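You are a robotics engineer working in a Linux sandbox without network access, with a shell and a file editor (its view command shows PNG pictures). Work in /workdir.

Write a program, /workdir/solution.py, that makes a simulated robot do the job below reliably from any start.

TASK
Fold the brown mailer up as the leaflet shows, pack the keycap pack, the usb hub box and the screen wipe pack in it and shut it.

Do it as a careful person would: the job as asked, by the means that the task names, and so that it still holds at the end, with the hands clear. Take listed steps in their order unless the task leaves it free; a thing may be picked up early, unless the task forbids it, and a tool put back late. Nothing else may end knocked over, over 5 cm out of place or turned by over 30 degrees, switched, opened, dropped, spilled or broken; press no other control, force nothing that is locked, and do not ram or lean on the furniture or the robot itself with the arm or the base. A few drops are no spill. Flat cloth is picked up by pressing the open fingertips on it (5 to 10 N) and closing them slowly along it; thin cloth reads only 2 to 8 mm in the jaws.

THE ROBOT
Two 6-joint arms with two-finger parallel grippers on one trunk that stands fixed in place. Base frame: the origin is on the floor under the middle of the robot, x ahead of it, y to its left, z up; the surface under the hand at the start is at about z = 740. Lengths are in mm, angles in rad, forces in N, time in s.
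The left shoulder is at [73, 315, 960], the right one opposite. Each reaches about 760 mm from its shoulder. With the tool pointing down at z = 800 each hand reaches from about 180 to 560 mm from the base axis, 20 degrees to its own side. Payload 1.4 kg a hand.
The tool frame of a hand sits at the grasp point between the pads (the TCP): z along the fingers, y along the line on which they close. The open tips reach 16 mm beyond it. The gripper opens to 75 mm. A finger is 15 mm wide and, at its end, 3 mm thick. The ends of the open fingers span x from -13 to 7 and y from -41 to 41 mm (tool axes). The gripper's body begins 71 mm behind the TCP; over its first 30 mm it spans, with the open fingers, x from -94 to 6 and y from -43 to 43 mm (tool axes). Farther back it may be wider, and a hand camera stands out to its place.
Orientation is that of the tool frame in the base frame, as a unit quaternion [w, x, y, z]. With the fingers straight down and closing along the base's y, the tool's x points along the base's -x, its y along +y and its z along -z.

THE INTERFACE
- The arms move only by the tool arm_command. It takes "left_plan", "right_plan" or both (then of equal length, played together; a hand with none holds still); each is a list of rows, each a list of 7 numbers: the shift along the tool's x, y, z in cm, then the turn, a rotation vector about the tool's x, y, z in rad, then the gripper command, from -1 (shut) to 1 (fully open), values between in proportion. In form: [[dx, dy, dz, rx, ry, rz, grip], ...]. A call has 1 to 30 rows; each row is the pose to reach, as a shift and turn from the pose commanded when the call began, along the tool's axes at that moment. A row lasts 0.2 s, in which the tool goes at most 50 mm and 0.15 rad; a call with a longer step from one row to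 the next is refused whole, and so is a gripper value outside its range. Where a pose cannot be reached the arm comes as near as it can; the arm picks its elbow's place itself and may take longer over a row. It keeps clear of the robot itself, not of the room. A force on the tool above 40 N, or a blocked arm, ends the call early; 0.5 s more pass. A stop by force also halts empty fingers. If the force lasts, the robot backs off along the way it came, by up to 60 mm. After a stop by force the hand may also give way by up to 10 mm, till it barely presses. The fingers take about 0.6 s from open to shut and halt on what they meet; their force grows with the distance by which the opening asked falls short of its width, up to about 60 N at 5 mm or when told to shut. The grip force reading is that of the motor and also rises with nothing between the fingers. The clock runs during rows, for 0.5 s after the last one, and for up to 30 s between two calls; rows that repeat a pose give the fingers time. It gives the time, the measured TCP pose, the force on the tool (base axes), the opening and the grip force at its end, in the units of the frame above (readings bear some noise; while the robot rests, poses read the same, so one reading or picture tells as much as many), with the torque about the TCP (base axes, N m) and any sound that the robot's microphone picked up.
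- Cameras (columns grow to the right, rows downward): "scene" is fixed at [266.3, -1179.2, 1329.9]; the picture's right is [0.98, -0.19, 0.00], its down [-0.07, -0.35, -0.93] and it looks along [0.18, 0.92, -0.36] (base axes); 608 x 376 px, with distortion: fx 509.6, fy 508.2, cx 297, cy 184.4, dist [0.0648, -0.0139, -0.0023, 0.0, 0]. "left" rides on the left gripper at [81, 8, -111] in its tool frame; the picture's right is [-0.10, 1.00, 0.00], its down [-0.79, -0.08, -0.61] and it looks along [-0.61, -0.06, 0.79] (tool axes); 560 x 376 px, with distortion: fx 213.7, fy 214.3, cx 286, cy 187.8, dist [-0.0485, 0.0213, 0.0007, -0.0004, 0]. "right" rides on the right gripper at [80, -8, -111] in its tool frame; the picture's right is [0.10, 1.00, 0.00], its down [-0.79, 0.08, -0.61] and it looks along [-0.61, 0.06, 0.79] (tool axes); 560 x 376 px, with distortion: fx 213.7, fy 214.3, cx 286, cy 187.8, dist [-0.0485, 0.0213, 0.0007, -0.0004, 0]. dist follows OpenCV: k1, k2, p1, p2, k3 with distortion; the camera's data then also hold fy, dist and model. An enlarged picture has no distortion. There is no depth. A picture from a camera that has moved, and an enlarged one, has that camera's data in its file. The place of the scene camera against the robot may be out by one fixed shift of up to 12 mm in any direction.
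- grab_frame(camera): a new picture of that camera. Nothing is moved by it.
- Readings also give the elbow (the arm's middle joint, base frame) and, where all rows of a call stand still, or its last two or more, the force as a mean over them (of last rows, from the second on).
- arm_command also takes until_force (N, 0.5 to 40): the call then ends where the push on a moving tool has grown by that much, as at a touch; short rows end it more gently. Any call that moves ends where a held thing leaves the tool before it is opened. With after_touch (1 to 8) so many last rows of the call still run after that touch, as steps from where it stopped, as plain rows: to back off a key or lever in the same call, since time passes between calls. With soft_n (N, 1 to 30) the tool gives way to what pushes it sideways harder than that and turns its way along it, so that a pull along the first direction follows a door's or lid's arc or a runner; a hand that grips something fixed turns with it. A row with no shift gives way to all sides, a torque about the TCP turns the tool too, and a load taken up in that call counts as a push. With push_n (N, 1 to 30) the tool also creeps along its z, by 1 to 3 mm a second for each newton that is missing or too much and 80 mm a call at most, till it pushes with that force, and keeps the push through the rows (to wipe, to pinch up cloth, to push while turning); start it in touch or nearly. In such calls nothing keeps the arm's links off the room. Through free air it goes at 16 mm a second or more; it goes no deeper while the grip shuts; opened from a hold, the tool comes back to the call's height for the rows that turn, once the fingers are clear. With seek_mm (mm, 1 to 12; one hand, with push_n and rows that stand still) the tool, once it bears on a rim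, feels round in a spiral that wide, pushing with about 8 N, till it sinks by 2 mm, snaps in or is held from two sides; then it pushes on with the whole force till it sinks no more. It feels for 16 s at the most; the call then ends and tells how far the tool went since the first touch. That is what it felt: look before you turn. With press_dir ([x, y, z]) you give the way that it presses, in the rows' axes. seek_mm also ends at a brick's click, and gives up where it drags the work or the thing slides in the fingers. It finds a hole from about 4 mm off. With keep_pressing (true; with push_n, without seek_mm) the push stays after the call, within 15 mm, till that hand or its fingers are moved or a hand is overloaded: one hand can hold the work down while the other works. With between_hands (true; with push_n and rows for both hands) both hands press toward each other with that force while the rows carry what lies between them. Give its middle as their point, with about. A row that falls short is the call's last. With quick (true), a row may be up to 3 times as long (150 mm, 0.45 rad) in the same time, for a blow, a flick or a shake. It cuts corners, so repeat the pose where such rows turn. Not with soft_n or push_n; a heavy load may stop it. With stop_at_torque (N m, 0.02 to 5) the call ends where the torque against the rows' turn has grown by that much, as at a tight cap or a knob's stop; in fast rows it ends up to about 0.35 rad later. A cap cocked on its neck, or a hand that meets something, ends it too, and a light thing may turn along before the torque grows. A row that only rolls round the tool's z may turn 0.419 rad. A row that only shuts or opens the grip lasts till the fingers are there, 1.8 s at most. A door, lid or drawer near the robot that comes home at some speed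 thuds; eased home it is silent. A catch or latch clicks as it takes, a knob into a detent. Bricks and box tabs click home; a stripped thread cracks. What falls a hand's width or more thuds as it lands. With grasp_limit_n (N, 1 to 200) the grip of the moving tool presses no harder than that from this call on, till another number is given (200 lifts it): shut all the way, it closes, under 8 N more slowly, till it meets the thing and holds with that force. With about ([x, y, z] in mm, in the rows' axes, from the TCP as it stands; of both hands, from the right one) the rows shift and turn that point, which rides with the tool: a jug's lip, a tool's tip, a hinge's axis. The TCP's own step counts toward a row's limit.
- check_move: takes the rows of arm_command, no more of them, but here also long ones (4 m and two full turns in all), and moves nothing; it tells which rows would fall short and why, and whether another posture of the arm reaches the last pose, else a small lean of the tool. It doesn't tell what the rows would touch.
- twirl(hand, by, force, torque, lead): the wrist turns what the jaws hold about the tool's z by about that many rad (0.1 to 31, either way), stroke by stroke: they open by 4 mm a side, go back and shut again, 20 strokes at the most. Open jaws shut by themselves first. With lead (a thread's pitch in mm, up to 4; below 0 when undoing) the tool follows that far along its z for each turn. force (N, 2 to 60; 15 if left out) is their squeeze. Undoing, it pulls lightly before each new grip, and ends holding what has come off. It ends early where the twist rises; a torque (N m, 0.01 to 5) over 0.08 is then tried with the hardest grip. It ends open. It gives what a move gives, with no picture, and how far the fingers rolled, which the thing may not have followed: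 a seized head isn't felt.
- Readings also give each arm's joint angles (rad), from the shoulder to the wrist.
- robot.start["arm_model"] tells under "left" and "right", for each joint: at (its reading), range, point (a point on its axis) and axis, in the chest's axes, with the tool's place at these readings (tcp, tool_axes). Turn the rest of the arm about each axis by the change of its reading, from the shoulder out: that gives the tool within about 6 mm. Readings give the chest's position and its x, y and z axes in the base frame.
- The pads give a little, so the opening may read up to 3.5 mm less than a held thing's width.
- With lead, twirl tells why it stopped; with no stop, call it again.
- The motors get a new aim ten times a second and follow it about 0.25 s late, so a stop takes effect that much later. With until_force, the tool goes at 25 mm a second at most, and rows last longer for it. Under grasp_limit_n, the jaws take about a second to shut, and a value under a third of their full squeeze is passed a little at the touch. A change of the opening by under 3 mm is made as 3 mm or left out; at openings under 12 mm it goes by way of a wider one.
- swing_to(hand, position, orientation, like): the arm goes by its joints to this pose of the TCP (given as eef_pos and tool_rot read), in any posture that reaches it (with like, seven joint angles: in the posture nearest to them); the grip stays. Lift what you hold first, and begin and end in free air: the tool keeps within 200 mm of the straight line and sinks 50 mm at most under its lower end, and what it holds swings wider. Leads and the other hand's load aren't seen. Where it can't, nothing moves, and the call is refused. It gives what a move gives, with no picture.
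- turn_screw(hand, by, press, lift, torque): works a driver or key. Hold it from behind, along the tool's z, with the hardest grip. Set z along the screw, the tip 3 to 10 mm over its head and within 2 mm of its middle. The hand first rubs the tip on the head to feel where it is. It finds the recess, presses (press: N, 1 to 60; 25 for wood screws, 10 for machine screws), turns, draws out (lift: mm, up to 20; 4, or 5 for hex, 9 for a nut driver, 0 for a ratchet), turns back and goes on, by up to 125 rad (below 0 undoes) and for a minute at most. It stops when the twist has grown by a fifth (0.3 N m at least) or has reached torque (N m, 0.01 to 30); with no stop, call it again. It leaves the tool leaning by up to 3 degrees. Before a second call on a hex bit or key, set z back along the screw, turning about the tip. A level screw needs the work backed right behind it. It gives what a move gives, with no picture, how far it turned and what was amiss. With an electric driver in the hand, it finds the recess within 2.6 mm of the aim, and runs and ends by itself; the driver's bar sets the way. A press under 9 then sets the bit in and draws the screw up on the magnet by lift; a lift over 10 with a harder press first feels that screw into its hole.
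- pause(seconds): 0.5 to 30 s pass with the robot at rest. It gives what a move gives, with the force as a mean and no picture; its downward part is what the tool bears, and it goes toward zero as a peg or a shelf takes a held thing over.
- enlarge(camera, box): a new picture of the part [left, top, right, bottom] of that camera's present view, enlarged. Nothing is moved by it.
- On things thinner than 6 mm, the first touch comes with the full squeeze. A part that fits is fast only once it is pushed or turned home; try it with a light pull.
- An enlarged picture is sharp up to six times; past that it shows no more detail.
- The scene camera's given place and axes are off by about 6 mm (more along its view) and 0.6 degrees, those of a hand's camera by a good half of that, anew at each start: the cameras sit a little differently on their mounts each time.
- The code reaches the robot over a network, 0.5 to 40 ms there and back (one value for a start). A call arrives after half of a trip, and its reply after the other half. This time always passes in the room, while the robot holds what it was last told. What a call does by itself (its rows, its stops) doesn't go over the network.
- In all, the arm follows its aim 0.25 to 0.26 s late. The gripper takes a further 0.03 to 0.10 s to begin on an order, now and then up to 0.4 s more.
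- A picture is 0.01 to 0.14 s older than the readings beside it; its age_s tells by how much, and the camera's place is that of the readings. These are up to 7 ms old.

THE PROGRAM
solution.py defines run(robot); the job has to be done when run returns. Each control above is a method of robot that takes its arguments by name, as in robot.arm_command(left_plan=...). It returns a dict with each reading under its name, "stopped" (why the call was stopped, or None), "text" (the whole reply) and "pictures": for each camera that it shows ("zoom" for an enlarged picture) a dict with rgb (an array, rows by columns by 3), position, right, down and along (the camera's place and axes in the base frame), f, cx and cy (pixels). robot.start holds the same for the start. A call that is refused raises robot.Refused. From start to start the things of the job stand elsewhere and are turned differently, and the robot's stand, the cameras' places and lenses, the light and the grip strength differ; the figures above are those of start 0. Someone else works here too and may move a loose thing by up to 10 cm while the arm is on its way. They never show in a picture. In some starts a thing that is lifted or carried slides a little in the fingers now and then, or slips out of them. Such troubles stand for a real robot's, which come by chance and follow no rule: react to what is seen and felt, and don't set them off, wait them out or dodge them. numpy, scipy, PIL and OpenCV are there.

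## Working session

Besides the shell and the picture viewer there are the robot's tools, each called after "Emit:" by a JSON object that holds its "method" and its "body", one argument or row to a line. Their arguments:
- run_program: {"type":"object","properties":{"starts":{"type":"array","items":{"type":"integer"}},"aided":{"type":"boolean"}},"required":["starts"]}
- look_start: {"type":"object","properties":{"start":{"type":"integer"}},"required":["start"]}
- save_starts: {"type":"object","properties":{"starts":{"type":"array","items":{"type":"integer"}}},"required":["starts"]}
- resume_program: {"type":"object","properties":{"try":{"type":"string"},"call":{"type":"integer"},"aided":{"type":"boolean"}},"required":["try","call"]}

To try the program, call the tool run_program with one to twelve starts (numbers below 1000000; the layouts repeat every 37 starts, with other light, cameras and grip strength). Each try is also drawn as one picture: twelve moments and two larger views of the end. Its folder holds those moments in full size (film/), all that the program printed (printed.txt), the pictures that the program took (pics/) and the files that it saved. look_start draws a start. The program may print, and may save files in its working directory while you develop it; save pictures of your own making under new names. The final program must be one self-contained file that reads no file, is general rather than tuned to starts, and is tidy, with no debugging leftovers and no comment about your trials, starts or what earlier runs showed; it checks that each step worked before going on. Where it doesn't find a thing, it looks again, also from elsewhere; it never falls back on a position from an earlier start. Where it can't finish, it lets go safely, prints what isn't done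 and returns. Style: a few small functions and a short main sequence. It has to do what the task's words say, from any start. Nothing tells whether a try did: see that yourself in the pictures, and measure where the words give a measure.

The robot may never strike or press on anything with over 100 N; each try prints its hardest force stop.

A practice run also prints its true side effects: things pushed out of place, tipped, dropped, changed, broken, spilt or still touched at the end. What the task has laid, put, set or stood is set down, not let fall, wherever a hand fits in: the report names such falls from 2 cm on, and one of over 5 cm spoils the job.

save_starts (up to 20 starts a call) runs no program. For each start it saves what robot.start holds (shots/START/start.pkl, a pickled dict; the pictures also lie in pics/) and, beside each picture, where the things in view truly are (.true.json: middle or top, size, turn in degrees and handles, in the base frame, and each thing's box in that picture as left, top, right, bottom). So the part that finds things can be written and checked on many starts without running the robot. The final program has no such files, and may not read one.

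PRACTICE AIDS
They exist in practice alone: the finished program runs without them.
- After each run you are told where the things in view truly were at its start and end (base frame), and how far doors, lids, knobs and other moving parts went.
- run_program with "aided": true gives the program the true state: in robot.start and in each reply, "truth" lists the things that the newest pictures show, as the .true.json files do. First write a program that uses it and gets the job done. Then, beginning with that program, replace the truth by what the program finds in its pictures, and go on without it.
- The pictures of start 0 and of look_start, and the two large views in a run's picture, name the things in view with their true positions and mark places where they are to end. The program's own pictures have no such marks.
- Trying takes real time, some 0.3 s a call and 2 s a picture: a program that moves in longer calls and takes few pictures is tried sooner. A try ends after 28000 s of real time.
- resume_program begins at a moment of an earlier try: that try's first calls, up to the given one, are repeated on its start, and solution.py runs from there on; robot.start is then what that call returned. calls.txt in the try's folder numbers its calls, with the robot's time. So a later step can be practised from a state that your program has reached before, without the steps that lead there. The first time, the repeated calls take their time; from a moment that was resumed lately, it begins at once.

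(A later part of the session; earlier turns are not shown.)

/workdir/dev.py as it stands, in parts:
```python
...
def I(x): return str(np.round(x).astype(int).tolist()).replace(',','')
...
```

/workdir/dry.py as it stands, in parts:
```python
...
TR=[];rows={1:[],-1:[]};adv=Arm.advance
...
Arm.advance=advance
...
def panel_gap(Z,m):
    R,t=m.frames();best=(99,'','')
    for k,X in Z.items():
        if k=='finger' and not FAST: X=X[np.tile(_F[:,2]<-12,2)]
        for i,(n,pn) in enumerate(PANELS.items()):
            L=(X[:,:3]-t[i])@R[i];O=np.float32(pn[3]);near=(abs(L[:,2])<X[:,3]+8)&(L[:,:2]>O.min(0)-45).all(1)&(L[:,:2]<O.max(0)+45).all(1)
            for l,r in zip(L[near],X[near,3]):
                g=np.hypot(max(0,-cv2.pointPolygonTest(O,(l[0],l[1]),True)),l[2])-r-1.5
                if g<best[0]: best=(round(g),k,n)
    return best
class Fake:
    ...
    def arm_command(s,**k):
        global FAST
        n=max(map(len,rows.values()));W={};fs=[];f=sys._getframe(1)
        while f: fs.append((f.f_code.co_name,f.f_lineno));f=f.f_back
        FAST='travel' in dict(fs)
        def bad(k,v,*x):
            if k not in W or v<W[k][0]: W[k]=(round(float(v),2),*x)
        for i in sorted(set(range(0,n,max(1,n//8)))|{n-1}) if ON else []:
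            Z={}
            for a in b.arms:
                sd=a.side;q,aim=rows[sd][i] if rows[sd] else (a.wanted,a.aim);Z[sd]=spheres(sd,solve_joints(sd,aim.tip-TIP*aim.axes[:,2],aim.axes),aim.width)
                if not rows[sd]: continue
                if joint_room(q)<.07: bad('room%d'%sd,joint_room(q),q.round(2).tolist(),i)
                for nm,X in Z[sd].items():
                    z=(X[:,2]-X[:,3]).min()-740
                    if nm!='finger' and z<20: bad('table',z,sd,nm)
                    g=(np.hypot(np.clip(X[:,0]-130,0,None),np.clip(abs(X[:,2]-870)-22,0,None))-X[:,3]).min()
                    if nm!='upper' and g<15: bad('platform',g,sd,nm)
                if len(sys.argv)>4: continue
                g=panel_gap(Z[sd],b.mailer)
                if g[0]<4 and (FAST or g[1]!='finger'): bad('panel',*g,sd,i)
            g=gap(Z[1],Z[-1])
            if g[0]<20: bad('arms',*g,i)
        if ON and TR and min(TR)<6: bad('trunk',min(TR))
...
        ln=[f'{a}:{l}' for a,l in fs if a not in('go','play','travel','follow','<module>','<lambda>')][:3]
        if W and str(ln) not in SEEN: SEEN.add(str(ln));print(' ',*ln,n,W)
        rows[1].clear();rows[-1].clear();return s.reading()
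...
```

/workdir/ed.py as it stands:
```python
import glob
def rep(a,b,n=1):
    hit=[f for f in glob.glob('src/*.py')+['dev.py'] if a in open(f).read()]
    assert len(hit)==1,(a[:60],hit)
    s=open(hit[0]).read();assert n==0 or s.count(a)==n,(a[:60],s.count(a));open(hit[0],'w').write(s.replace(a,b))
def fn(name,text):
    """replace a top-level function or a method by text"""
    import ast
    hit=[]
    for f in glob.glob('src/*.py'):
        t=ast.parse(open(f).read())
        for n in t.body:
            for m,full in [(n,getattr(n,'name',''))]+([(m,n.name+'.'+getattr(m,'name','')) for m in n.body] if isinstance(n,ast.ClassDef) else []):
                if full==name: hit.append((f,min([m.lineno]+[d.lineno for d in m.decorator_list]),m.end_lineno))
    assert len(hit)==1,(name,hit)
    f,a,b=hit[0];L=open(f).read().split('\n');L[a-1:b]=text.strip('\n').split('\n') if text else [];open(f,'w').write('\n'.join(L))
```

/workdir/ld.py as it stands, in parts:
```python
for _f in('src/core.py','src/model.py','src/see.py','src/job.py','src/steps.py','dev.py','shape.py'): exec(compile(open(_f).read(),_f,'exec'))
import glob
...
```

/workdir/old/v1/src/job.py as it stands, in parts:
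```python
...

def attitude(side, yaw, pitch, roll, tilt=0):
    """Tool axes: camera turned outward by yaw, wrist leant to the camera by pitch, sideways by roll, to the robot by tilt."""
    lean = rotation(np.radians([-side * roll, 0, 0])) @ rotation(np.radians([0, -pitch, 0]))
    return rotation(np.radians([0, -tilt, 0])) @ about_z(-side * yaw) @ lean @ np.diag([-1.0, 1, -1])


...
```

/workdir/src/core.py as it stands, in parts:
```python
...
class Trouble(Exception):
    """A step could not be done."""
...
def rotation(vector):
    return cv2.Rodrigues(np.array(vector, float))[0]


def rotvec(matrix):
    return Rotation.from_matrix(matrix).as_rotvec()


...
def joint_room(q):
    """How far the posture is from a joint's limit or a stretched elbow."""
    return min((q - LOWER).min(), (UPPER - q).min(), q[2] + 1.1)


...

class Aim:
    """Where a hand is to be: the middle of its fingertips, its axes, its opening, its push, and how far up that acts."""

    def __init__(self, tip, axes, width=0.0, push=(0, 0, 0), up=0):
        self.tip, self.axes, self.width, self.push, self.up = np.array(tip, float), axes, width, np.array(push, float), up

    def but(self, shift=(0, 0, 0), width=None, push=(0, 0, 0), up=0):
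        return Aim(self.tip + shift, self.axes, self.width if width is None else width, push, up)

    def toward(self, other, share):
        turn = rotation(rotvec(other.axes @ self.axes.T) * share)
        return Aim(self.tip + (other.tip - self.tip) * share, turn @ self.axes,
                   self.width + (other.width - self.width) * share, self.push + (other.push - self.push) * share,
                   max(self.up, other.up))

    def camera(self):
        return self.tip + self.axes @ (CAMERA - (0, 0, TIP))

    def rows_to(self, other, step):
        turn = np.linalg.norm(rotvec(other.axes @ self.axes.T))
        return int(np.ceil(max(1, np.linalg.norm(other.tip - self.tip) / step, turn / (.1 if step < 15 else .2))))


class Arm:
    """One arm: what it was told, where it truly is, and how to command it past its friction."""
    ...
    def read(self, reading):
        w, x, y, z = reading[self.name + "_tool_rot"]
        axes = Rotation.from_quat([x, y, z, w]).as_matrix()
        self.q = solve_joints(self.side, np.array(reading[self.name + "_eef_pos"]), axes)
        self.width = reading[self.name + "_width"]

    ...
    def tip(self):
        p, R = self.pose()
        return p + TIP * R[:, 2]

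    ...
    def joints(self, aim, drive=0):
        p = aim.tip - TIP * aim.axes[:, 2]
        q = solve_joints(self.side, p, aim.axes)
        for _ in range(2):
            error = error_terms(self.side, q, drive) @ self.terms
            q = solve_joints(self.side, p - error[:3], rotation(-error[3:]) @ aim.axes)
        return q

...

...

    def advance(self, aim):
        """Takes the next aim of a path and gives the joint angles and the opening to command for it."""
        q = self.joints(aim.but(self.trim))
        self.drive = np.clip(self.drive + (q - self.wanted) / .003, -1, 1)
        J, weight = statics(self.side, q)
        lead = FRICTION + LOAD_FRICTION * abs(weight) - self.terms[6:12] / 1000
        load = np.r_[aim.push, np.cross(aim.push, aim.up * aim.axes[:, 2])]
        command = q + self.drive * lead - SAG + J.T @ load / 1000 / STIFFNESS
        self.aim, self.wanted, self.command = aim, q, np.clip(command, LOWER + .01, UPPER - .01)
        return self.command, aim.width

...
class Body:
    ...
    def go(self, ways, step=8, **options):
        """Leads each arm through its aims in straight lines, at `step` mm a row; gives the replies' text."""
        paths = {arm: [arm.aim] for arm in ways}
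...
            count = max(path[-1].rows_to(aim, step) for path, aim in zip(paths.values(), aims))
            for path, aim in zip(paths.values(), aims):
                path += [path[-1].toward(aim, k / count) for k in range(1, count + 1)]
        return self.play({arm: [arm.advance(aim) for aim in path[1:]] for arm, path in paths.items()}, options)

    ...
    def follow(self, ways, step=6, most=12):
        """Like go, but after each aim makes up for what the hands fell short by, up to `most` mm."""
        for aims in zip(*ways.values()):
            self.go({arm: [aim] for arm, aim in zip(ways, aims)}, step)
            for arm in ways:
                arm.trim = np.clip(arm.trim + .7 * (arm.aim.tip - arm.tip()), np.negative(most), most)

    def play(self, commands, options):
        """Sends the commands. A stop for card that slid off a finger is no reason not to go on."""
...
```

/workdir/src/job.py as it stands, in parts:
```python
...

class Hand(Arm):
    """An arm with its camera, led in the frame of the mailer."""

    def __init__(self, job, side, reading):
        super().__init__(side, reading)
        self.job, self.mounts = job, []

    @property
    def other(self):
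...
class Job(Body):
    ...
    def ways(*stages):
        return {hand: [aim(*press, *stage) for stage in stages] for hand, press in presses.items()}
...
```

```bash
cd /workdir && cat > e.py <<'E'
from ed import *
rep('''    def advance(self, aim):''','''    def eased(self, aim):
        """The aim, with the tool turned to point away from the shoulder as little as is needed to reach it."""
        bearing = np.arctan2(aim.tip[1] - 300 * self.side, aim.tip[0] - 60)
        easy = Aim(aim.tip, rotation([0, 0, bearing]) @ attitude(self.side, 0, 55, 0), aim.width, aim.push)
        for share in np.arange(0, .33, .02):
            if joint_room(self.joints(aim.toward(easy, share))) > .05:
                return aim.toward(easy, share)
        raise Trouble(f"the {self.name} arm does not reach")

    def advance(self, aim):''')
s=open('src/job.py').read();a=s.index('def attitude');b=s.index('class Hand');att=s[a:b];open('src/job.py','w').write(s[:a]+s[b:])
rep('class Aim:',att+'class Aim:')
rep('''        for aims in zip(*ways.values()):
            count = max(path[-1].rows_to(aim, step) for path, aim in zip(paths.values(), aims))
            for (arm, path), aim in zip(paths.items(), aims):
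                if joint_room(arm.joints(aim)) < -.05:
                    raise Trouble(f"the {arm.name} arm does not reach")
''','''        for aims in zip(*(map(arm.eased, way) for arm, way in ways.items())):
            count = max(path[-1].rows_to(aim, step) for path, aim in zip(paths.values(), aims))
            for path, aim in zip(paths.values(), aims):
''')
s=open('dry.py').read()
s=s.replace("def panel_gap","""eas=Arm.eased;EASE=[]
def eased(s,aim):
    r=eas(s,aim);EASE.append(np.degrees(np.linalg.norm(rotvec(r.axes@aim.axes.T))));return r
Arm.eased=eased
def panel_gap""").replace("        TR.clear()\n","        if ON and EASE and max(EASE)>1: bad('ease',-max(EASE),I(EASE))\n        TR.clear();EASE.clear()\n")
open('dry.py','w').write(s)
E
python3 e.py; SITE=400,0,0 python3 dry.py '[0]' 5 17 q | cut -c1-200; SITE=432,0,0 python3 dry.py '[0]' 5 5 q | cut -c1-200;  SITE=432,40,10 python3 dry.py '[0]' 5 5 q | cut -c1-200
```

```text
start 0
  put_in:319 16 {'arms': (6.91, 'rail', 'knob', 15)}
  shut:336 10 {'ease': (-3.68, '[0 0 0 2 4]')}
start 0
start 0
```

```bash
cd /workdir && ls && wc -l src/*.py && cat src/core.py
```

```text
c1.py
c2.py
c3.py
c4.py
c5.py
ctl0.py
dev.py
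dry.py
ds.py
e.py
ed.py
fisher.py
go.sh
l.sh
lay.py
ld.py
lib0.py
mk.sh
mont.py
o.py
o.sh
old
opt.py
p1.py
p2.py
pics
runs
s.sh
shape.py
shots
solution.py
src
start0
summ.py
t1.py
t10.py
t11.py
t12.py
t13.py
t14.py
t15.py
t16.py
t17.py
t2.py
t3.py
t4.py
t5.py
t6.py
t7.py
t8.py
t9.py
v
vis0.py
x.py
x0.py
x1.py
x2.py
x3.py
x4.py
x5.py
x6.py
x7.py
x8.py
xa.py
  298 src/core.py
  290 src/job.py
   99 src/model.py
  159 src/see.py
  396 src/steps.py
 1242 total
"""Folds a roll-end mailer, packs three things in it and shuts it."""
import copy
import re
from contextlib import contextmanager, suppress

import cv2
import numpy as np
from scipy.ndimage import map_coordinates
from scipy.optimize import least_squares
from scipy.spatial.transform import Rotation

TABLE = 740.0
CARD = 3.0
LEFT, RIGHT = 1, -1


class Trouble(Exception):
    """A step could not be done."""


# ---------------------------------------------------------------- geometry

def sin(degrees):
    return np.sin(np.radians(degrees))


def cos(degrees):
    return np.cos(np.radians(degrees))


def rotation(vector):
    return cv2.Rodrigues(np.array(vector, float))[0]


def rotvec(matrix):
    return Rotation.from_matrix(matrix).as_rotvec()


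def about_z(degrees):
    return rotation([0, 0, np.radians(degrees)])


def unit(v):
    return v / np.linalg.norm(v, axis=-1, keepdims=True)


# -------------------------------------------------------------------- arms

LINKS = np.array([[20, 0, 0], [0, 0, 264], [245, 0, 60], [74, 0, 0], [0, 0, 0], [166.3, 0, -44]])
JOINT_AXES = (2, 1, 1, 1, 2, 0)
LOWER = np.array([-2.58, -1.535, -1.535, -1.535, -1.535, -2.059])
UPPER = np.array([2.58, 2.059, 1.483, 1.535, 1.535, 2.059])
FLANGE = np.array([[0, 0, 1.0], [0, 1, 0], [-1, 0, 0]])
STIFFNESS = np.array([80, 80, 80, 10, 10, 10.0])  # N m / rad
FRICTION = np.array([7.7, 11.5, 18, 21, 18, 15]) / 1000  # rad by which a joint trails its command
LOAD_FRICTION = np.array([0, 2, 0, 7, 0, 0]) / 1000  # and for each N m that it bears
SAG = np.array([0, 4, 1, 1, 0, 0]) / 1000
TIP = 16.0
CAMERA = np.array([90, 0, -122])  # the back of a hand's camera in the tool frame
TRUNK = 180.0  # how far ahead that must stay to clear the robot's own platform
# Mean and spread (mm, mrad) of the terms by which a hand differs from its readings, as in error_terms.
ERROR_PRIOR = np.array([
    (-2, 8), (0, 8), (-7, 4), (0, 35), (12, 30), (0, 35),  # joint zeros
    (-3, .2), (-1.6, .5), (-.5, .2), (-2.7, 1.4), (-2.2, 1.7), (-2.8, 2.7),  # backlash
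    (-1.3, 1), (0, 1.3), (6.7, 1), (3.2, 1), (0, 1), (-.6, 1),  # joint scales
    (1.5, .3), (0, .3), (6.4, 1.5), (6.7, 1.8), (1.7, .1), (1.7, .1),  # bending and play under weight
    (0, 12), (-1, 10), (-2.7, 2), (0, 3), (-15.5, 7),  # seat of the shoulder
    (-1.8, .3), (0, .3), (-1.4, .5), (0, 2.5), (-2, 1),  # seat of the hand
    (-2.5, .1), (-2.7, .1), (-.8, .1)])  # link lengths


def chain(side, q):
    """The tool's place and axes, and each joint's place and axis."""
    p, R, points, axes = np.array([60, 300.0 * side, 960]), np.eye(3), [], []
    for angle, axis, link in zip(q, JOINT_AXES, LINKS):
        points.append(p)
        axes.append(R[:, axis])
        R = R @ rotation(np.eye(3)[axis] * angle)
        p = p + R @ link
    return p, R @ FLANGE, np.array(points), np.array(axes)


def solve_joints(side, p, R):
    """Joint angles for a tool pose; the arm is left stretched where it cannot reach."""
    wrist = p - 166.3 * R[:, 2] - 44 * R[:, 0] - [60, 300 * side, 960]
    pan = np.arctan2(wrist[1], wrist[0])
    M = rotation([0, 0, -pan]) @ R @ FLANGE.T
    pitch = np.pi / 2 - np.arctan2(M[0, 0], -M[2, 0])
    r, z = np.hypot(*wrist[:2]) - 20 - 74 * np.cos(pitch), wrist[2] + 74 * np.sin(pitch)
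    upper, fore = np.linalg.norm(LINKS[1:3], axis=1)
    span = np.clip(np.hypot(r, z), 20, upper + fore - .1)
    shoulder = np.arctan2(r, z) - np.arccos((upper ** 2 + span ** 2 - fore ** 2) / (2 * upper * span))
    elbow = np.arctan2(245, -60) - np.arccos((upper ** 2 + fore ** 2 - span ** 2) / (2 * upper * fore))
    return np.array([pan, shoulder, elbow, pitch - shoulder - elbow,
                     np.arcsin(np.clip(M[1, 0], -1, 1)), np.arctan2(-M[1, 2], M[1, 1])])


def joint_room(q):
    """How far the posture is from a joint's limit or a stretched elbow."""
    return min((q - LOWER).min(), (UPPER - q).min(), q[2] + 1.1)


def statics(side, q):
    """The tool's Jacobian, and the torque of the arm's own weight at each joint."""
    p, R, P, axes = chain(side, q)
    centres = [*(P[1:4] + P[2:5]) / 2, P[4] + 20 * R[:, 2], P[4] + 75 * R[:, 2]]
    weight = np.zeros(6)
    for n, (centre, mass) in enumerate(zip(centres, (1.47, .98, .47, .4, .55)), 2):
        arm = centre - P[:n]
        weight[:n] += mass * 9.81e-3 * (arm[:, 0] * axes[:n, 1] - arm[:, 1] * axes[:n, 0])
    return np.vstack([np.cross(axes, p - P).T, axes.T]), weight


def error_terms(side, q, drive):
    """Shift and turn of the true hand for one unit of each term of ERROR_PRIOR."""
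    p, R, P, _ = chain(side, q)
    J, weight = statics(side, q)
    J, one, none = J / 1000, np.eye(3), np.zeros((3, 3))
    return np.hstack([
        J, J * drive, J * q, (J * weight)[:, 1:5], (J * np.tanh(weight / .05))[:, 3:5],
        np.vstack([one, none]), np.vstack([np.cross(one, p - P[0]).T, one])[:, :2] / 1000,
        np.vstack([R, none]), np.vstack([none, R])[:, :2] / 1000,
        np.vstack([unit(P[2:5] - P[1:4]).T, none])])


def attitude(side, yaw, pitch, roll, tilt=0):
    """Tool axes: camera turned outward by yaw; wrist leant to the camera by pitch, sideways by roll, to the robot by tilt."""
    lean = rotation(np.radians([-side * roll, 0, 0])) @ rotation(np.radians([0, -pitch, 0]))
    return rotation(np.radians([0, -tilt, 0])) @ about_z(-side * yaw) @ lean @ np.diag([-1.0, 1, -1])


class Aim:
    """Where a hand is to be: the middle of its fingertips, its axes, its opening, its push, and how far up that acts."""

    def __init__(self, tip, axes, width=0.0, push=(0, 0, 0), up=0):
        self.tip, self.axes, self.width, self.push, self.up = np.array(tip, float), axes, width, np.array(push, float), up

    def but(self, shift=(0, 0, 0), width=None, push=(0, 0, 0), up=0):
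        return Aim(self.tip + shift, self.axes, self.width if width is None else width, push, up)

    def toward(self, other, share):
        turn = rotation(rotvec(other.axes @ self.axes.T) * share)
        return Aim(self.tip + (other.tip - self.tip) * share, turn @ self.axes,
                   self.width + (other.width - self.width) * share, self.push + (other.push - self.push) * share,
                   max(self.up, other.up))

    def camera(self):
        return self.tip + self.axes @ (CAMERA - (0, 0, TIP))

    def rows_to(self, other, step):
        turn = np.linalg.norm(rotvec(other.axes @ self.axes.T))
        return int(np.ceil(max(1, np.linalg.norm(other.tip - self.tip) / step, turn / (.1 if step < 15 else .2))))


class Arm:
    """One arm: what it was told, where it truly is, and how to command it past its friction."""

    def __init__(self, side, reading):
        self.side, self.name = side, "left" if side == LEFT else "right"
        self.terms, self.load = ERROR_PRIOR[:, 0].copy(), None
        self.certainty = np.diag(ERROR_PRIOR[:, 1] ** -2.0)
        self.read(reading)
        self.restart(self.q)

    def read(self, reading):
        w, x, y, z = reading[self.name + "_tool_rot"]
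        axes = Rotation.from_quat([x, y, z, w]).as_matrix()
        self.q = solve_joints(self.side, np.array(reading[self.name + "_eef_pos"]), axes)
        self.width = reading[self.name + "_width"]

    def restart(self, command):
        self.command, self.sent, self.wanted, self.drive = command, command, self.q, np.zeros(6)
        self.aim, self.trim = Aim(self.tip(), self.pose()[1], self.width), np.zeros(3)

    def present_terms(self):
        drive = np.clip((self.command - self.q) / (FRICTION + [0, .018, 0, .004, 0, 0]), -1, 1)
        return error_terms(self.side, self.q, drive)

    def pose(self):
        p, R = chain(self.side, self.q)[:2]
        error = self.present_terms() @ self.terms
        return p + error[:3], rotation(error[3:]) @ R

    def tip(self):
        p, R = self.pose()
        return p + TIP * R[:, 2]

    def learn(self, miss, covariance, centre):
        """Improves the error terms from a shift and turn about `centre` by which the hand was seen to be off."""
        terms = self.present_terms()
        terms[:3] += np.cross(terms[3:].T, centre - self.pose()[0]).T
        weighted = terms.T @ np.linalg.inv(covariance + np.diag([.6] * 3 + [.0025] * 3) ** 2)
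        self.certainty = self.certainty + weighted @ terms
        self.terms = self.terms + np.linalg.solve(self.certainty, weighted @ miss)

    def joints(self, aim, drive=0):
        p = aim.tip - TIP * aim.axes[:, 2]
        q = solve_joints(self.side, p, aim.axes)
        for _ in range(2):
            error = error_terms(self.side, q, drive) @ self.terms
            q = solve_joints(self.side, p - error[:3], rotation(-error[3:]) @ aim.axes)
        return q

    def reaches(self, *aims):
        for q in map(self.joints, aims):
            p, R = chain(self.side, q)[:2]
            if joint_room(q) < .08 or p[0] + R[0] @ CAMERA - 20 * abs(R[0, 1]) < TRUNK:
                return False
        return True

    def eased(self, aim):
        """The aim, with the tool turned to point away from the shoulder as little as is needed to reach it."""
        bearing = np.arctan2(aim.tip[1] - 300 * self.side, aim.tip[0] - 60)
        easy = Aim(aim.tip, rotation([0, 0, bearing]) @ attitude(self.side, 0, 55, 0), aim.width, aim.push)
        for share in np.arange(0, .33, .02):
            if joint_room(self.joints(aim.toward(easy, share))) > .05:
                return aim.toward(easy, share)
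        raise Trouble(f"the {self.name} arm does not reach")

    def advance(self, aim):
        """Takes the next aim of a path and gives the joint angles and the opening to command for it."""
        q = self.joints(aim.but(self.trim))
        self.drive = np.clip(self.drive + (q - self.wanted) / .003, -1, 1)
        J, weight = statics(self.side, q)
        lead = FRICTION + LOAD_FRICTION * abs(weight) - self.terms[6:12] / 1000
        load = np.r_[aim.push, np.cross(aim.push, aim.up * aim.axes[:, 2])]
        command = q + self.drive * lead - SAG + J.T @ load / 1000 / STIFFNESS
        self.aim, self.wanted, self.command = aim, q, np.clip(command, LOWER + .01, UPPER - .01)
        return self.command, aim.width

    def rows(self, commands):
        """The rows for these joint angles and openings, from the pose that was sent last."""
        p0, R0 = chain(self.side, self.sent)[:2]
        rows = []
        for self.sent, width in commands:
            p, R = chain(self.side, self.sent)[:2]
            grip = min(width / 37.5 - 1, 1) if width > 6 else -1
            rows.append([float(v) for v in (*R0.T @ (p - p0) / 10, *rotvec(R0.T @ R), grip)])
        return rows


class Body:
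    """Both arms."""

    def __init__(self, robot, arms):
        self.robot, self.arms = robot, arms

    def take(self, reply):
        for arm in self.arms:
            arm.read(reply)
        return reply

    def wait(self, seconds):
        self.take(self.robot.pause(seconds=seconds))

    def go(self, ways, step=8, **options):
        """Leads each arm through its aims in straight lines, at `step` mm a row; gives the replies' text."""
        paths = {arm: [arm.aim] for arm in ways}
        for aims in zip(*(map(arm.eased, way) for arm, way in ways.items())):
            count = max(path[-1].rows_to(aim, step) for path, aim in zip(paths.values(), aims))
            for path, aim in zip(paths.values(), aims):
                path += [path[-1].toward(aim, k / count) for k in range(1, count + 1)]
        return self.play({arm: [arm.advance(aim) for aim in path[1:]] for arm, path in paths.items()}, options)

    def travel(self, ways):
        """A quick move through free air that eases off at its end."""
        eased = {}
        for arm, (*before, last) in ways.items():
            arm.trim = np.zeros(3)
            eased[arm] = before + [[arm.aim, *before][-1].toward(last, share) for share in (.8, .92, .98, 1)]
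        self.go(eased, 30)

    def follow(self, ways, step=6, most=12):
        """Like go, but after each aim makes up for what the hands fell short by, up to `most` mm."""
        for aims in zip(*ways.values()):
            self.go({arm: [aim] for arm, aim in zip(ways, aims)}, step)
            for arm in ways:
                arm.trim = np.clip(arm.trim + .7 * (arm.aim.tip - arm.tip()), np.negative(most), most)

    def play(self, commands, options):
        """Sends the commands. A stop for card that slid off a finger is no reason not to go on."""
        text, done, count = "", 0, max(map(len, commands.values()))
        while done < count:
            plans = {arm.name + "_plan": arm.rows(commands.get(arm, [(arm.command, arm.aim.width)] * count)[done:done + 30])
                     for arm in self.arms if arm in commands or arm.sent is not arm.command}
            reply = self.take(self.robot.arm_command(quick=True, **plans, **options))
            text += reply["text"]
            if not reply["stopped"] and "out of reach" not in reply["text"]:
                done += 30
                continue
            for arm in self.arms:
                if reply["stopped"] or arm.name + " hand out of reach" in reply["text"]:
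                    arm.sent = arm.q
            slid = re.search(r"row (\d+).*left the tool", reply["stopped"] or "")
            if not slid or text.count("left the tool") > 8 or any(arm.load for arm in commands):
                raise Trouble(reply["stopped"] or "a move fell short")
            done += int(slid[1]) - 1
        return text
```

```bash
cd /workdir && cat src/model.py && cat src/job.py
```

```text
# ------------------------------------------------------------- the mailer

def mirrored(half):
    return half + [(u, -v) for u, v in half[::-1]]


def die_cut():
    """The blank's panels (u toward the lid, v to the left): parent, a point of the hinge, its axis, outline."""
    panels = {
        "base": (None, (0, 0), (1, 0), mirrored([(-56.5, 93.3), (56.5, 93.3)])),
        "front": ("base", (-56.5, 0), (0, 1),
                  mirrored([(-56.5, 90), (-119, 90), (-119, 11.5), (-111.2, 7.7), (-108, .1)])),
        "back": ("base", (56.5, 0), (0, -1), mirrored([(56.5, 90), (119.6, 90)])),
        "lid": ("back", (119.6, 0), (0, -1), mirrored([(119.6, 82.3), (229.5, 82.3)])),
        "tuck": ("lid", (229.5, 0), (0, -1),
                 mirrored([(229.5, 77.7), (265.7, 76.6), (275, 73.6), (282.2, 66.6), (285.8, 56.5)]))}
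    sided = {
        "front ear": ("front", [(-116.7, 90), (-115.3, 117), (-101.2, 141.8), (-63, 141.8), (-59.5, 138), (-59.5, 90)]),
        "back ear": ("back", [(59.5, 90), (59.5, 138), (63, 141.8), (101.2, 141.8), (115.3, 117), (116.7, 90)]),
        "outer": ("base", [(-57.5, 93.3), (-57.5, 156.3), (57.5, 156.3), (57.5, 93.3)]),
        "top": ("outer", [(-53.8, 156.3), (-53.5, 163.2), (53.5, 163.2), (53.8, 156.3)]),
        "inner": ("top", [(-53.5, 163.2), (-50.5, 223.3), (-41, 223.4), (-39, 225.5), (-21, 225.5), (-19, 223.4),
                          (19, 223.4), (21, 225.5), (39, 225.5), (41, 223.4), (50.5, 223.3), (53.5, 163.2)]),
        "wing": ("lid", [(123, 82.3), (127.9, 99.8), (136.2, 111.3), (152.2, 125.1), (168.9, 135.3),
                         (203.2, 135.3), (222.9, 82.3)])}
    for side in (LEFT, RIGHT):
        for name, (parent, outline) in sided.items():
            panels[name, side] = (parent if parent in panels else (parent, side), (0, side * outline[0][1]),
                                  (side, 0), [(u, side * v) for u, v in outline])
    return panels


PANELS = die_cut()


class Thing:
    """Something that stands on the table, with its own frame."""

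    def __init__(self, x=0.0, y=0.0, turn=0.0):
        self.put(x, y, turn)

    def put(self, x, y, turn):
        self.place, self.centre, self.axes = np.array([x, y, turn], float), np.array([x, y, TABLE]), about_z(turn)

    def moved(self, place, **changes):
        thing = copy.copy(self)
        thing.put(*place)
        vars(thing).update(changes)
        return thing

    def world(self, point):
        return self.centre + np.asarray(point) @ self.axes.T

    def local(self, point):
        return (point - self.centre) @ self.axes


class Pack(Thing):
    SIDES = np.array([np.roll([(end, -1, -1), (end, -1, 1), (end, 1, 1), (end, 1, -1)], k, 1)
                      for k in range(3) for end in (-1, 1)]) / 2

    def __init__(self, name, colour, *size):
        super().__init__()
        self.name, self.colour, self.size = name, colour, np.array(size, float)

    def faces(self):
        return self.world((self.SIDES + [0, 0, .5]) * self.size)


class Mailer(Thing):
    """The mailer, with the angle of each of its creases."""
    name, colour = "mailer", "brown"

    def __init__(self, *place):
        super().__init__(*place)
        self.folds = dict.fromkeys(PANELS, 0.0)

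    def frames(self):
        """Turn and shift that take each panel's middle plane from the flat blank to the room."""
        frames = {None: (self.axes, self.centre + [0, 0, CARD / 2])}
        for name, (parent, point, axis, _) in PANELS.items():
            R, t = frames[parent]
            hinge, fold = np.array([*point, 0]), rotation(np.radians(self.folds[name]) * np.array([*axis, 0]))
            frames[name] = (R @ fold, t + R @ (hinge - fold @ hinge))
        return [np.array([frames[name][k] for name in PANELS]) for k in (0, 1)]

    def faces(self):
        return [np.array(panel[3]) @ R[:, :2].T + t + R[:, 2] * off
                for panel, R, t in zip(PANELS.values(), *self.frames()) for off in (-CARD / 2, CARD / 2)]


def folded(panel, point, *angles):
    """Where a point of a panel comes to lie when the panel, its parent and so on are folded by these angles."""
    for angle in angles:
        panel, hinge, axis, _ = PANELS[panel]
        point = (*hinge, CARD / 2) + rotation(np.radians(angle) * np.array([*axis, 0])) @ np.subtract(point, (*hinge, CARD / 2))
    return point


# ------------------------------------------------------- hands and eyes

LOOKOUT = (-30, 150, 200), (75, 35, 0)
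FRONT_LOOKOUT = (-75, 70, 190), (20, 35, 0)
LOW_LOOKOUT = (-20, 180, 130), (85, 50, 0)
BENCH = Thing(360, 0, 0)  # where both hands reach best


class Hand(Arm):
    """An arm with its camera, led in the frame of the mailer."""

    def __init__(self, job, side, reading):
        super().__init__(side, reading)
        self.job, self.mounts = job, []

    @property
    def other(self):
        return self.job.hand(-self.side)

    def at(self, point, angles, width=0, push=(0, 0, 0), finger=0, frame=None):
        """An aim with v counted toward the hand's own side; `finger` puts one fingertip at the point."""
        frame, own = frame or self.job.mailer, np.array([1, self.side, 1])
        axes = frame.axes @ attitude(self.side, *angles)
        return Aim(frame.world(own * point) - finger * self.side * width / 2 * axes[:, 1], axes, width,
                   frame.axes @ (own * push))

    def above(self, aim, height):
        """An aim that high over the given one, drawn in as far as is needed to reach it."""
        easy = self.at((20, 300, 180), (0, 15, 0), aim.width, frame=BENCH)
        return next(filter(self.reaches, (aim.but((0, 0, height)).toward(easy, k / 10) for k in range(10))), easy)

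    def go(self, *aims, step=8, **options):
        return self.job.go({self: aims}, step, **options)

    def travel(self, *aims):
        self.job.travel({self: aims})

    def follow(self, *aims, **options):
        self.job.follow({self: aims}, **options)

    def look(self, *creases, place=LOOKOUT):
        self.job.look(*creases, hands=[self], place=place)

    def view(self):
        self.job.wait(1)
        picture = self.job.robot.grab_frame(camera=self.name)["pictures"][self.name]
        if self.width > 70 and len(self.mounts) < 3:
            self.mounts.append(fit_mount(picture, *chain(self.side, self.q)[:2], self.width))
        view, mount, (p, R) = View(picture), np.median(self.mounts, 0), self.pose()
        view.eye, view.axes = p + R @ mount[:3], R @ rotation(mount[3:])
        return view

    def calibrate(self):
        """Learns how the hand differs from its readings, from how the flat blank appears to it."""
        view, blank, scale = self.view(), self.job.mailer, np.repeat([1, .01], 3)
        centre = blank.world((50, 0, 0))
        faces = [face - centre for face in blank.faces()]
        fit = Fit([view], "brown", lambda x: [centre - x[:3] + face @ rotation(x[3:] * scale[3:]) for face in faces],
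                  np.zeros(6), np.repeat([40, 10], 3))
        fit.refine((4, 4, 3, 3, 2, 2, 1, 1, 1))
        if fit.agreement() > .85:
            self.learn(fit.x * scale, fit.covariance * np.outer(scale, scale), centre)

    @contextmanager
    def holding(self, point, angles, push, opening=0, width=0, aside=0):
        """Holds the mailer down while the other hand, which first looks where it then stands, works on it."""
        hold = self.at(point, angles, width, push)
        near = hold.but(aside * self.job.mailer.axes[:, 0], opening)
        self.travel(near.but((0, 0, 50)))
        self.follow(near.but((0, 0, 25)), near.but((0, 0, 8)), step=10, most=5)
        self.go(near, *[hold.but()] * 4)
        if opening > width and self.width < 1:
            raise Trouble("the fingers missed the wall")
        self.go(*[hold.but(push=(0, 0, push[2] * share)) for share in (.4, 1)], hold)
        self.other.look()
        if np.linalg.norm(self.at(point, angles).tip - hold.tip) > 15:
            raise Trouble("the mailer moved")
        yield
        self.go(hold.but(), *[hold.but(width=opening)] * 2, hold.but((0, 0, 50), opening), step=10)


class Job(Body):
    """The hands, and the things as they were last seen."""

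    def __init__(self, robot):
        super().__init__(robot, [Hand(self, side, robot.start) for side in (LEFT, RIGHT)])
        self.mailer = Mailer()
        self.packs = [Pack("screen wipe pack", "blue", 75, 50, 16), Pack("keycap pack", "yellow", 70, 45, 18),
                      Pack("usb hub box", "green", 90, 40, 18)]

    def hand(self, side):
        return self.arms[int(side < 0)]

    def search(self, *things):
        """Finds the things anywhere on the table, looking from one place after another."""
        for place in (((-90, 280, 220), (10, 15, 0)), ((-60, 160, 220), (50, 15, 0)), ((-80, 430, 220), (-10, 5, 0)),
                      ((30, 300, 200), (0, 25, 0))):
            self.travel({hand: [hand.at(*place, 75, frame=BENCH)] for hand in self.arms})
            views = [hand.view() for hand in self.arms]
            things = [thing for thing in things if not locate(thing, views)]
            if things:
                views = [View(self.robot.grab_frame(camera="scene")["pictures"]["scene"])]
                things = [thing for thing in things if not locate(thing, views)]
            if not things:
                return
        raise Trouble(f"the {things[0].name} is not to be seen")

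    def look(self, *creases, hands=(), place=LOOKOUT):
        """Sees anew where the mailer stands, how its walls and lid lean, and how far these creases are folded."""
        hands, mailer, folds = hands or self.arms, self.mailer, self.mailer.folds
        frame = Thing(*np.clip(mailer.place, (290, -40, -8), (420, 130, 12)))
        self.travel({hand: [hand.at(*place, frame=frame)] for hand in hands})
        views = [hand.view() for hand in hands]
        spreads = {name: .5 if folds["inner", LEFT] > 80 else 5 for name in ("front", "back") if folds[name] > 5}
        spreads.update({name: 4 for name, before in (("lid", "back"), ("tuck", "tuck")) if folds[before] > 30})
        spreads.update(dict.fromkeys(creases, 20))
        for reach, levels in ((5, (3, 2)), (80, (5, 5, 4, 4, 4, 3, 3, 2))):
            fit = Fit(views, "brown", lambda x: mailer.moved(x[:3], folds={**folds, **dict(zip(spreads, x[3:]))}).faces(),
                      [*mailer.place, *map(folds.get, spreads)], [reach, reach, reach / 2, *spreads.values()])
            for some in (levels, (2, 1, 1)):
                for name in creases:
                    fit.scan(3 + list(spreads).index(name), range(-28, 120, 7))
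                fit.refine(some)
            if fit.agreement() > .75:
                mailer.put(*fit.x[:3])
                return folds.update(zip(spreads, fit.x[3:]))
        raise Trouble("the mailer does not look as expected")


# ------------------------------------------------------------ making room

def survey(job):
    """Finds the things, and lets each hand learn on the flat blank where it truly is."""
    job.search(job.mailer)
    for place in (((-20, 190, 200), (45, 15, 0)), ((20, 230, 130), (90, 25, 0)), ((-70, 130, 130), (0, 20, 15)),
                  ((30, 150, 110), (110, 10, -10)), LOOKOUT):
        job.travel({hand: [hand.at(*place, 75, frame=BENCH)] for hand in job.arms})
        for hand in job.arms:
            hand.calibrate()
    job.look()
    job.search(*job.packs)
    xs = np.vstack(job.mailer.faces())[:, 0]
    _, y, turn = job.mailer.place
    job.table_edge, job.table_middle = xs.min(), y
    job.site = np.array([max(BENCH.place[0], xs.min() + 62), 0, 0])
    job.first_site = np.clip((xs.max() - 290, y, turn), (280, 0, 0), (job.site[0], 130, 20))


def slide(job, thing, goal, presses):
    """Slides a thing to a place under the fingertips; `presses` gives each hand's point on it and its axes."""
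    def aim(point, axes, share, lift=0, force=0, drag=0.0):
        way = thing.moved(goal).world(point) - thing.world(point)
        return Aim(thing.moved(thing.place + (goal - thing.place) * share).world(point) + (0, 0, lift), axes, 0,
                   force * (drag * way / (np.linalg.norm(way) + 3) - (0, 0, 1)))

    def ways(*stages):
        return {hand: [aim(*press, *stage) for stage in stages] for hand, press in presses.items()}
    end = 1.15  # the fingertips slip a little
    job.travel(ways((0, 50)))
    job.follow(ways((0, 20), (0, 8)), step=12, most=5)
    job.go(ways((0,), (0, 0, 4), *[(0, 0, 7)] * 2, *[(share, 0, 7, .5) for share in (*np.linspace(0, 1, 6), end, end)]), 6)
    job.go(ways((end, 0, 7), (end,), (end, 40)))
    thing.put(*goal)


def press_on_blank(hand, goal):
    """A point on the hand's side of the blank, and tool axes, that the hand reaches all the way to the goal."""
    mailer = hand.job.mailer
    for u, v, yaw, tilt in ((-20, 125, 80, 0), (-20, 125, 50, 10), (-40, 90, 50, 10), (30, 110, 85, 0), (40, 90, 90, -10),
                            (90, 110, 85, 0)):
        point, axes = (u, v * hand.side, 6), attitude(hand.side, yaw, 26, 0, tilt)
        if hand.reaches(*[Aim(mailer.moved(place).world(point) + (dx, 0, 30), axes)
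                          for place in (mailer.place, goal) for dx in (-20, 20)]):
            return point, axes
    raise Trouble("the mailer is out of reach")


def place_mailer(job, goal):
    job.look()
    for slack in np.outer((1, 1, 1, 1.5, 2, 2), (14, 14, 5)):
        if (abs(goal - job.mailer.place) < slack).all():
            return
        slide(job, job.mailer, goal, {hand: press_on_blank(hand, goal) for hand in job.arms})
        job.look()
    raise Trouble("the mailer does not slide")


# ---------------------------------------------------------------- the packs

PACKING_PITCHES = (33, 38, 27, 44)  # with which a hand gets in under the open lid


def grasps(hand, pack, pitches=PACKING_PITCHES):
    """The pitches and turns at which the hand can take the pack, with its camera clear of the box; the best first."""
    found = []
    for pitch in pitches:
        for turn in pack.place[2] + np.array([0, 180]):
            aim = hand.at((0, 0, 7), (0, pitch, 0), frame=Thing(*pack.place[:2], turn))
            if hand.reaches(aim, aim.but((0, 0, 70))) and (abs(aim.camera()[1]) > 135 or pitches != PACKING_PITCHES):
                found.append((pitch, turn))
    return found


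def inspect(hand, pack, aim):
    """Looks at the pack from an aim above it; tells whether it lies where it was thought to."""
    before = pack.place
    if np.linalg.norm(aim.camera() - hand.aim.camera()) > 90:
        hand.travel(hand.above(aim, 70))
    hand.travel(aim)
    if not locate(pack, [hand.view()]):
        hand.job.search(pack)
    pack.put(*pack.place[:2], before[2] + (pack.place[2] - before[2] + 90) % 180 - 90)
    return np.linalg.norm(pack.place - before) < 15


def draw_near(hand, pack):
    """Slides a pack that is too far off to be taken toward the hand's shoulder."""
    way = (pack.centre - chain(hand.side, hand.q)[2][0]) * (1, 1, 0)
    for pitch in range(25, 60, 5):
        aim = Aim(pack.world((0, 0, 70)), rotation([0, 0, np.arctan2(way[1], way[0])]) @ attitude(hand.side, 0, pitch, 0))
        if hand.reaches(aim, aim.but(15 * unit(way) - (0, 0, 55))):
            break
    if inspect(hand, pack, aim):
        slide(hand.job, pack, pack.place - 90 * unit(way), {hand: ((0, 0, pack.size[2] + 3), aim.axes)})


def take(job, pack, pitches, height=7):
    """Grips the pack across its width with the fingertips at this height; gives the hand and its pitch."""
    for _ in range(8):
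        hand = job.hand(pack.place[1])
        if not grasps(hand, pack, pitches):
            draw_near(hand, pack)
            continue
        pitch, turn = grasps(hand, pack, pitches)[0]
        pack.put(*pack.place[:2], turn)
        if all(inspect(hand, pack, hand.at((0, 0, z), (0, pitch, 0), 75, frame=pack)) for z in (70, 32)):
            aim = hand.at((0, 0, height), (0, pitch, 0), 75, frame=pack)
            hand.follow(aim.but((0, 0, 15)), aim.but((0, 0, 5)), aim, most=6)
            hand.go(*[aim.but(width=0)] * 7, grasp_limit_n=15)
            job.wait(1.5)
            if abs(hand.width - pack.size[1] + 1) > 4:
                break
            hand.load = pack
            return hand, pitch
    raise Trouble(f"the {pack.name} was not gripped")


def release(hand, play):
    pack, hand.load = hand.load, None
    if hand.width < pack.size[1] - 6:
        raise Trouble(f"the {pack.name} slipped")
    hand.go(*[hand.aim.but(width=pack.size[1] + play)] * 3, grasp_limit_n=200)


def is_clear(job, pack, margin):
    """Whether the pack lies clear of all that the mailer and the fingers sweep while it is slid and folded."""
    places = [*np.linspace(job.mailer.place, job.first_site, 5), *np.linspace(job.first_site, job.site, 5)]
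    swept = [face for place in places for face in Mailer(*place).faces()]
    swept += [Thing(*job.first_site).world((275, 120, 0)), *Thing(*job.site).world([(0, 275, 0), (0, -275, 0)])]
    return np.linalg.norm(np.vstack(swept) - pack.centre, axis=1).min() > pack.size[0] / 2 + margin


def free_spots(job, hand, pack):
    """Places on the table, the nearest first, where the pack would be out of the way and easy to take."""
    spots = [pack.moved((x, y, np.degrees(np.arctan2(y - 300 * hand.side, x - 60)) - hand.side * slant))
             for x in np.arange(max(280, job.table_edge + 55), 560, 20) for y in hand.side * np.arange(260, 560, 20)
             for slant in (10, 60) if abs(y - job.table_middle) < 500]
    for spot in sorted(spots, key=lambda spot: np.linalg.norm(spot.centre - pack.centre)):
        gap = min(np.linalg.norm(spot.centre - other.centre) for other in job.packs if other is not pack)
        if gap > 130 and is_clear(job, spot, 45) and len(grasps(hand, spot)) > 2:
            yield spot


def make_room(job, pack):
    """Sets the pack down elsewhere if it is in the way or lies badly for packing."""
    if is_clear(job, pack, 35) and len(grasps(job.hand(pack.place[1]), pack)) > 1:
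        return
    hand, pitch = take(job, pack, (25, 33, 15, 42, 5, -5, -15, -25))
    lifted = hand.aim.but((0, 0, 30))
    for spot in free_spots(job, hand, pack):
        aim = hand.at((0, 0, 8), (0, pitch, 0), frame=spot)
        if hand.reaches(*[lifted.toward(aim, share) for share in np.linspace(.2, 1, 5)]):
            hand.go(lifted, aim.but((0, 0, 30)), step=14)
            hand.follow(aim.but((0, 0, 8)), aim)
            pack.put(*spot.place)
            break
    release(hand, 20)
    hand.travel(hand.above(hand.aim, 120))
```

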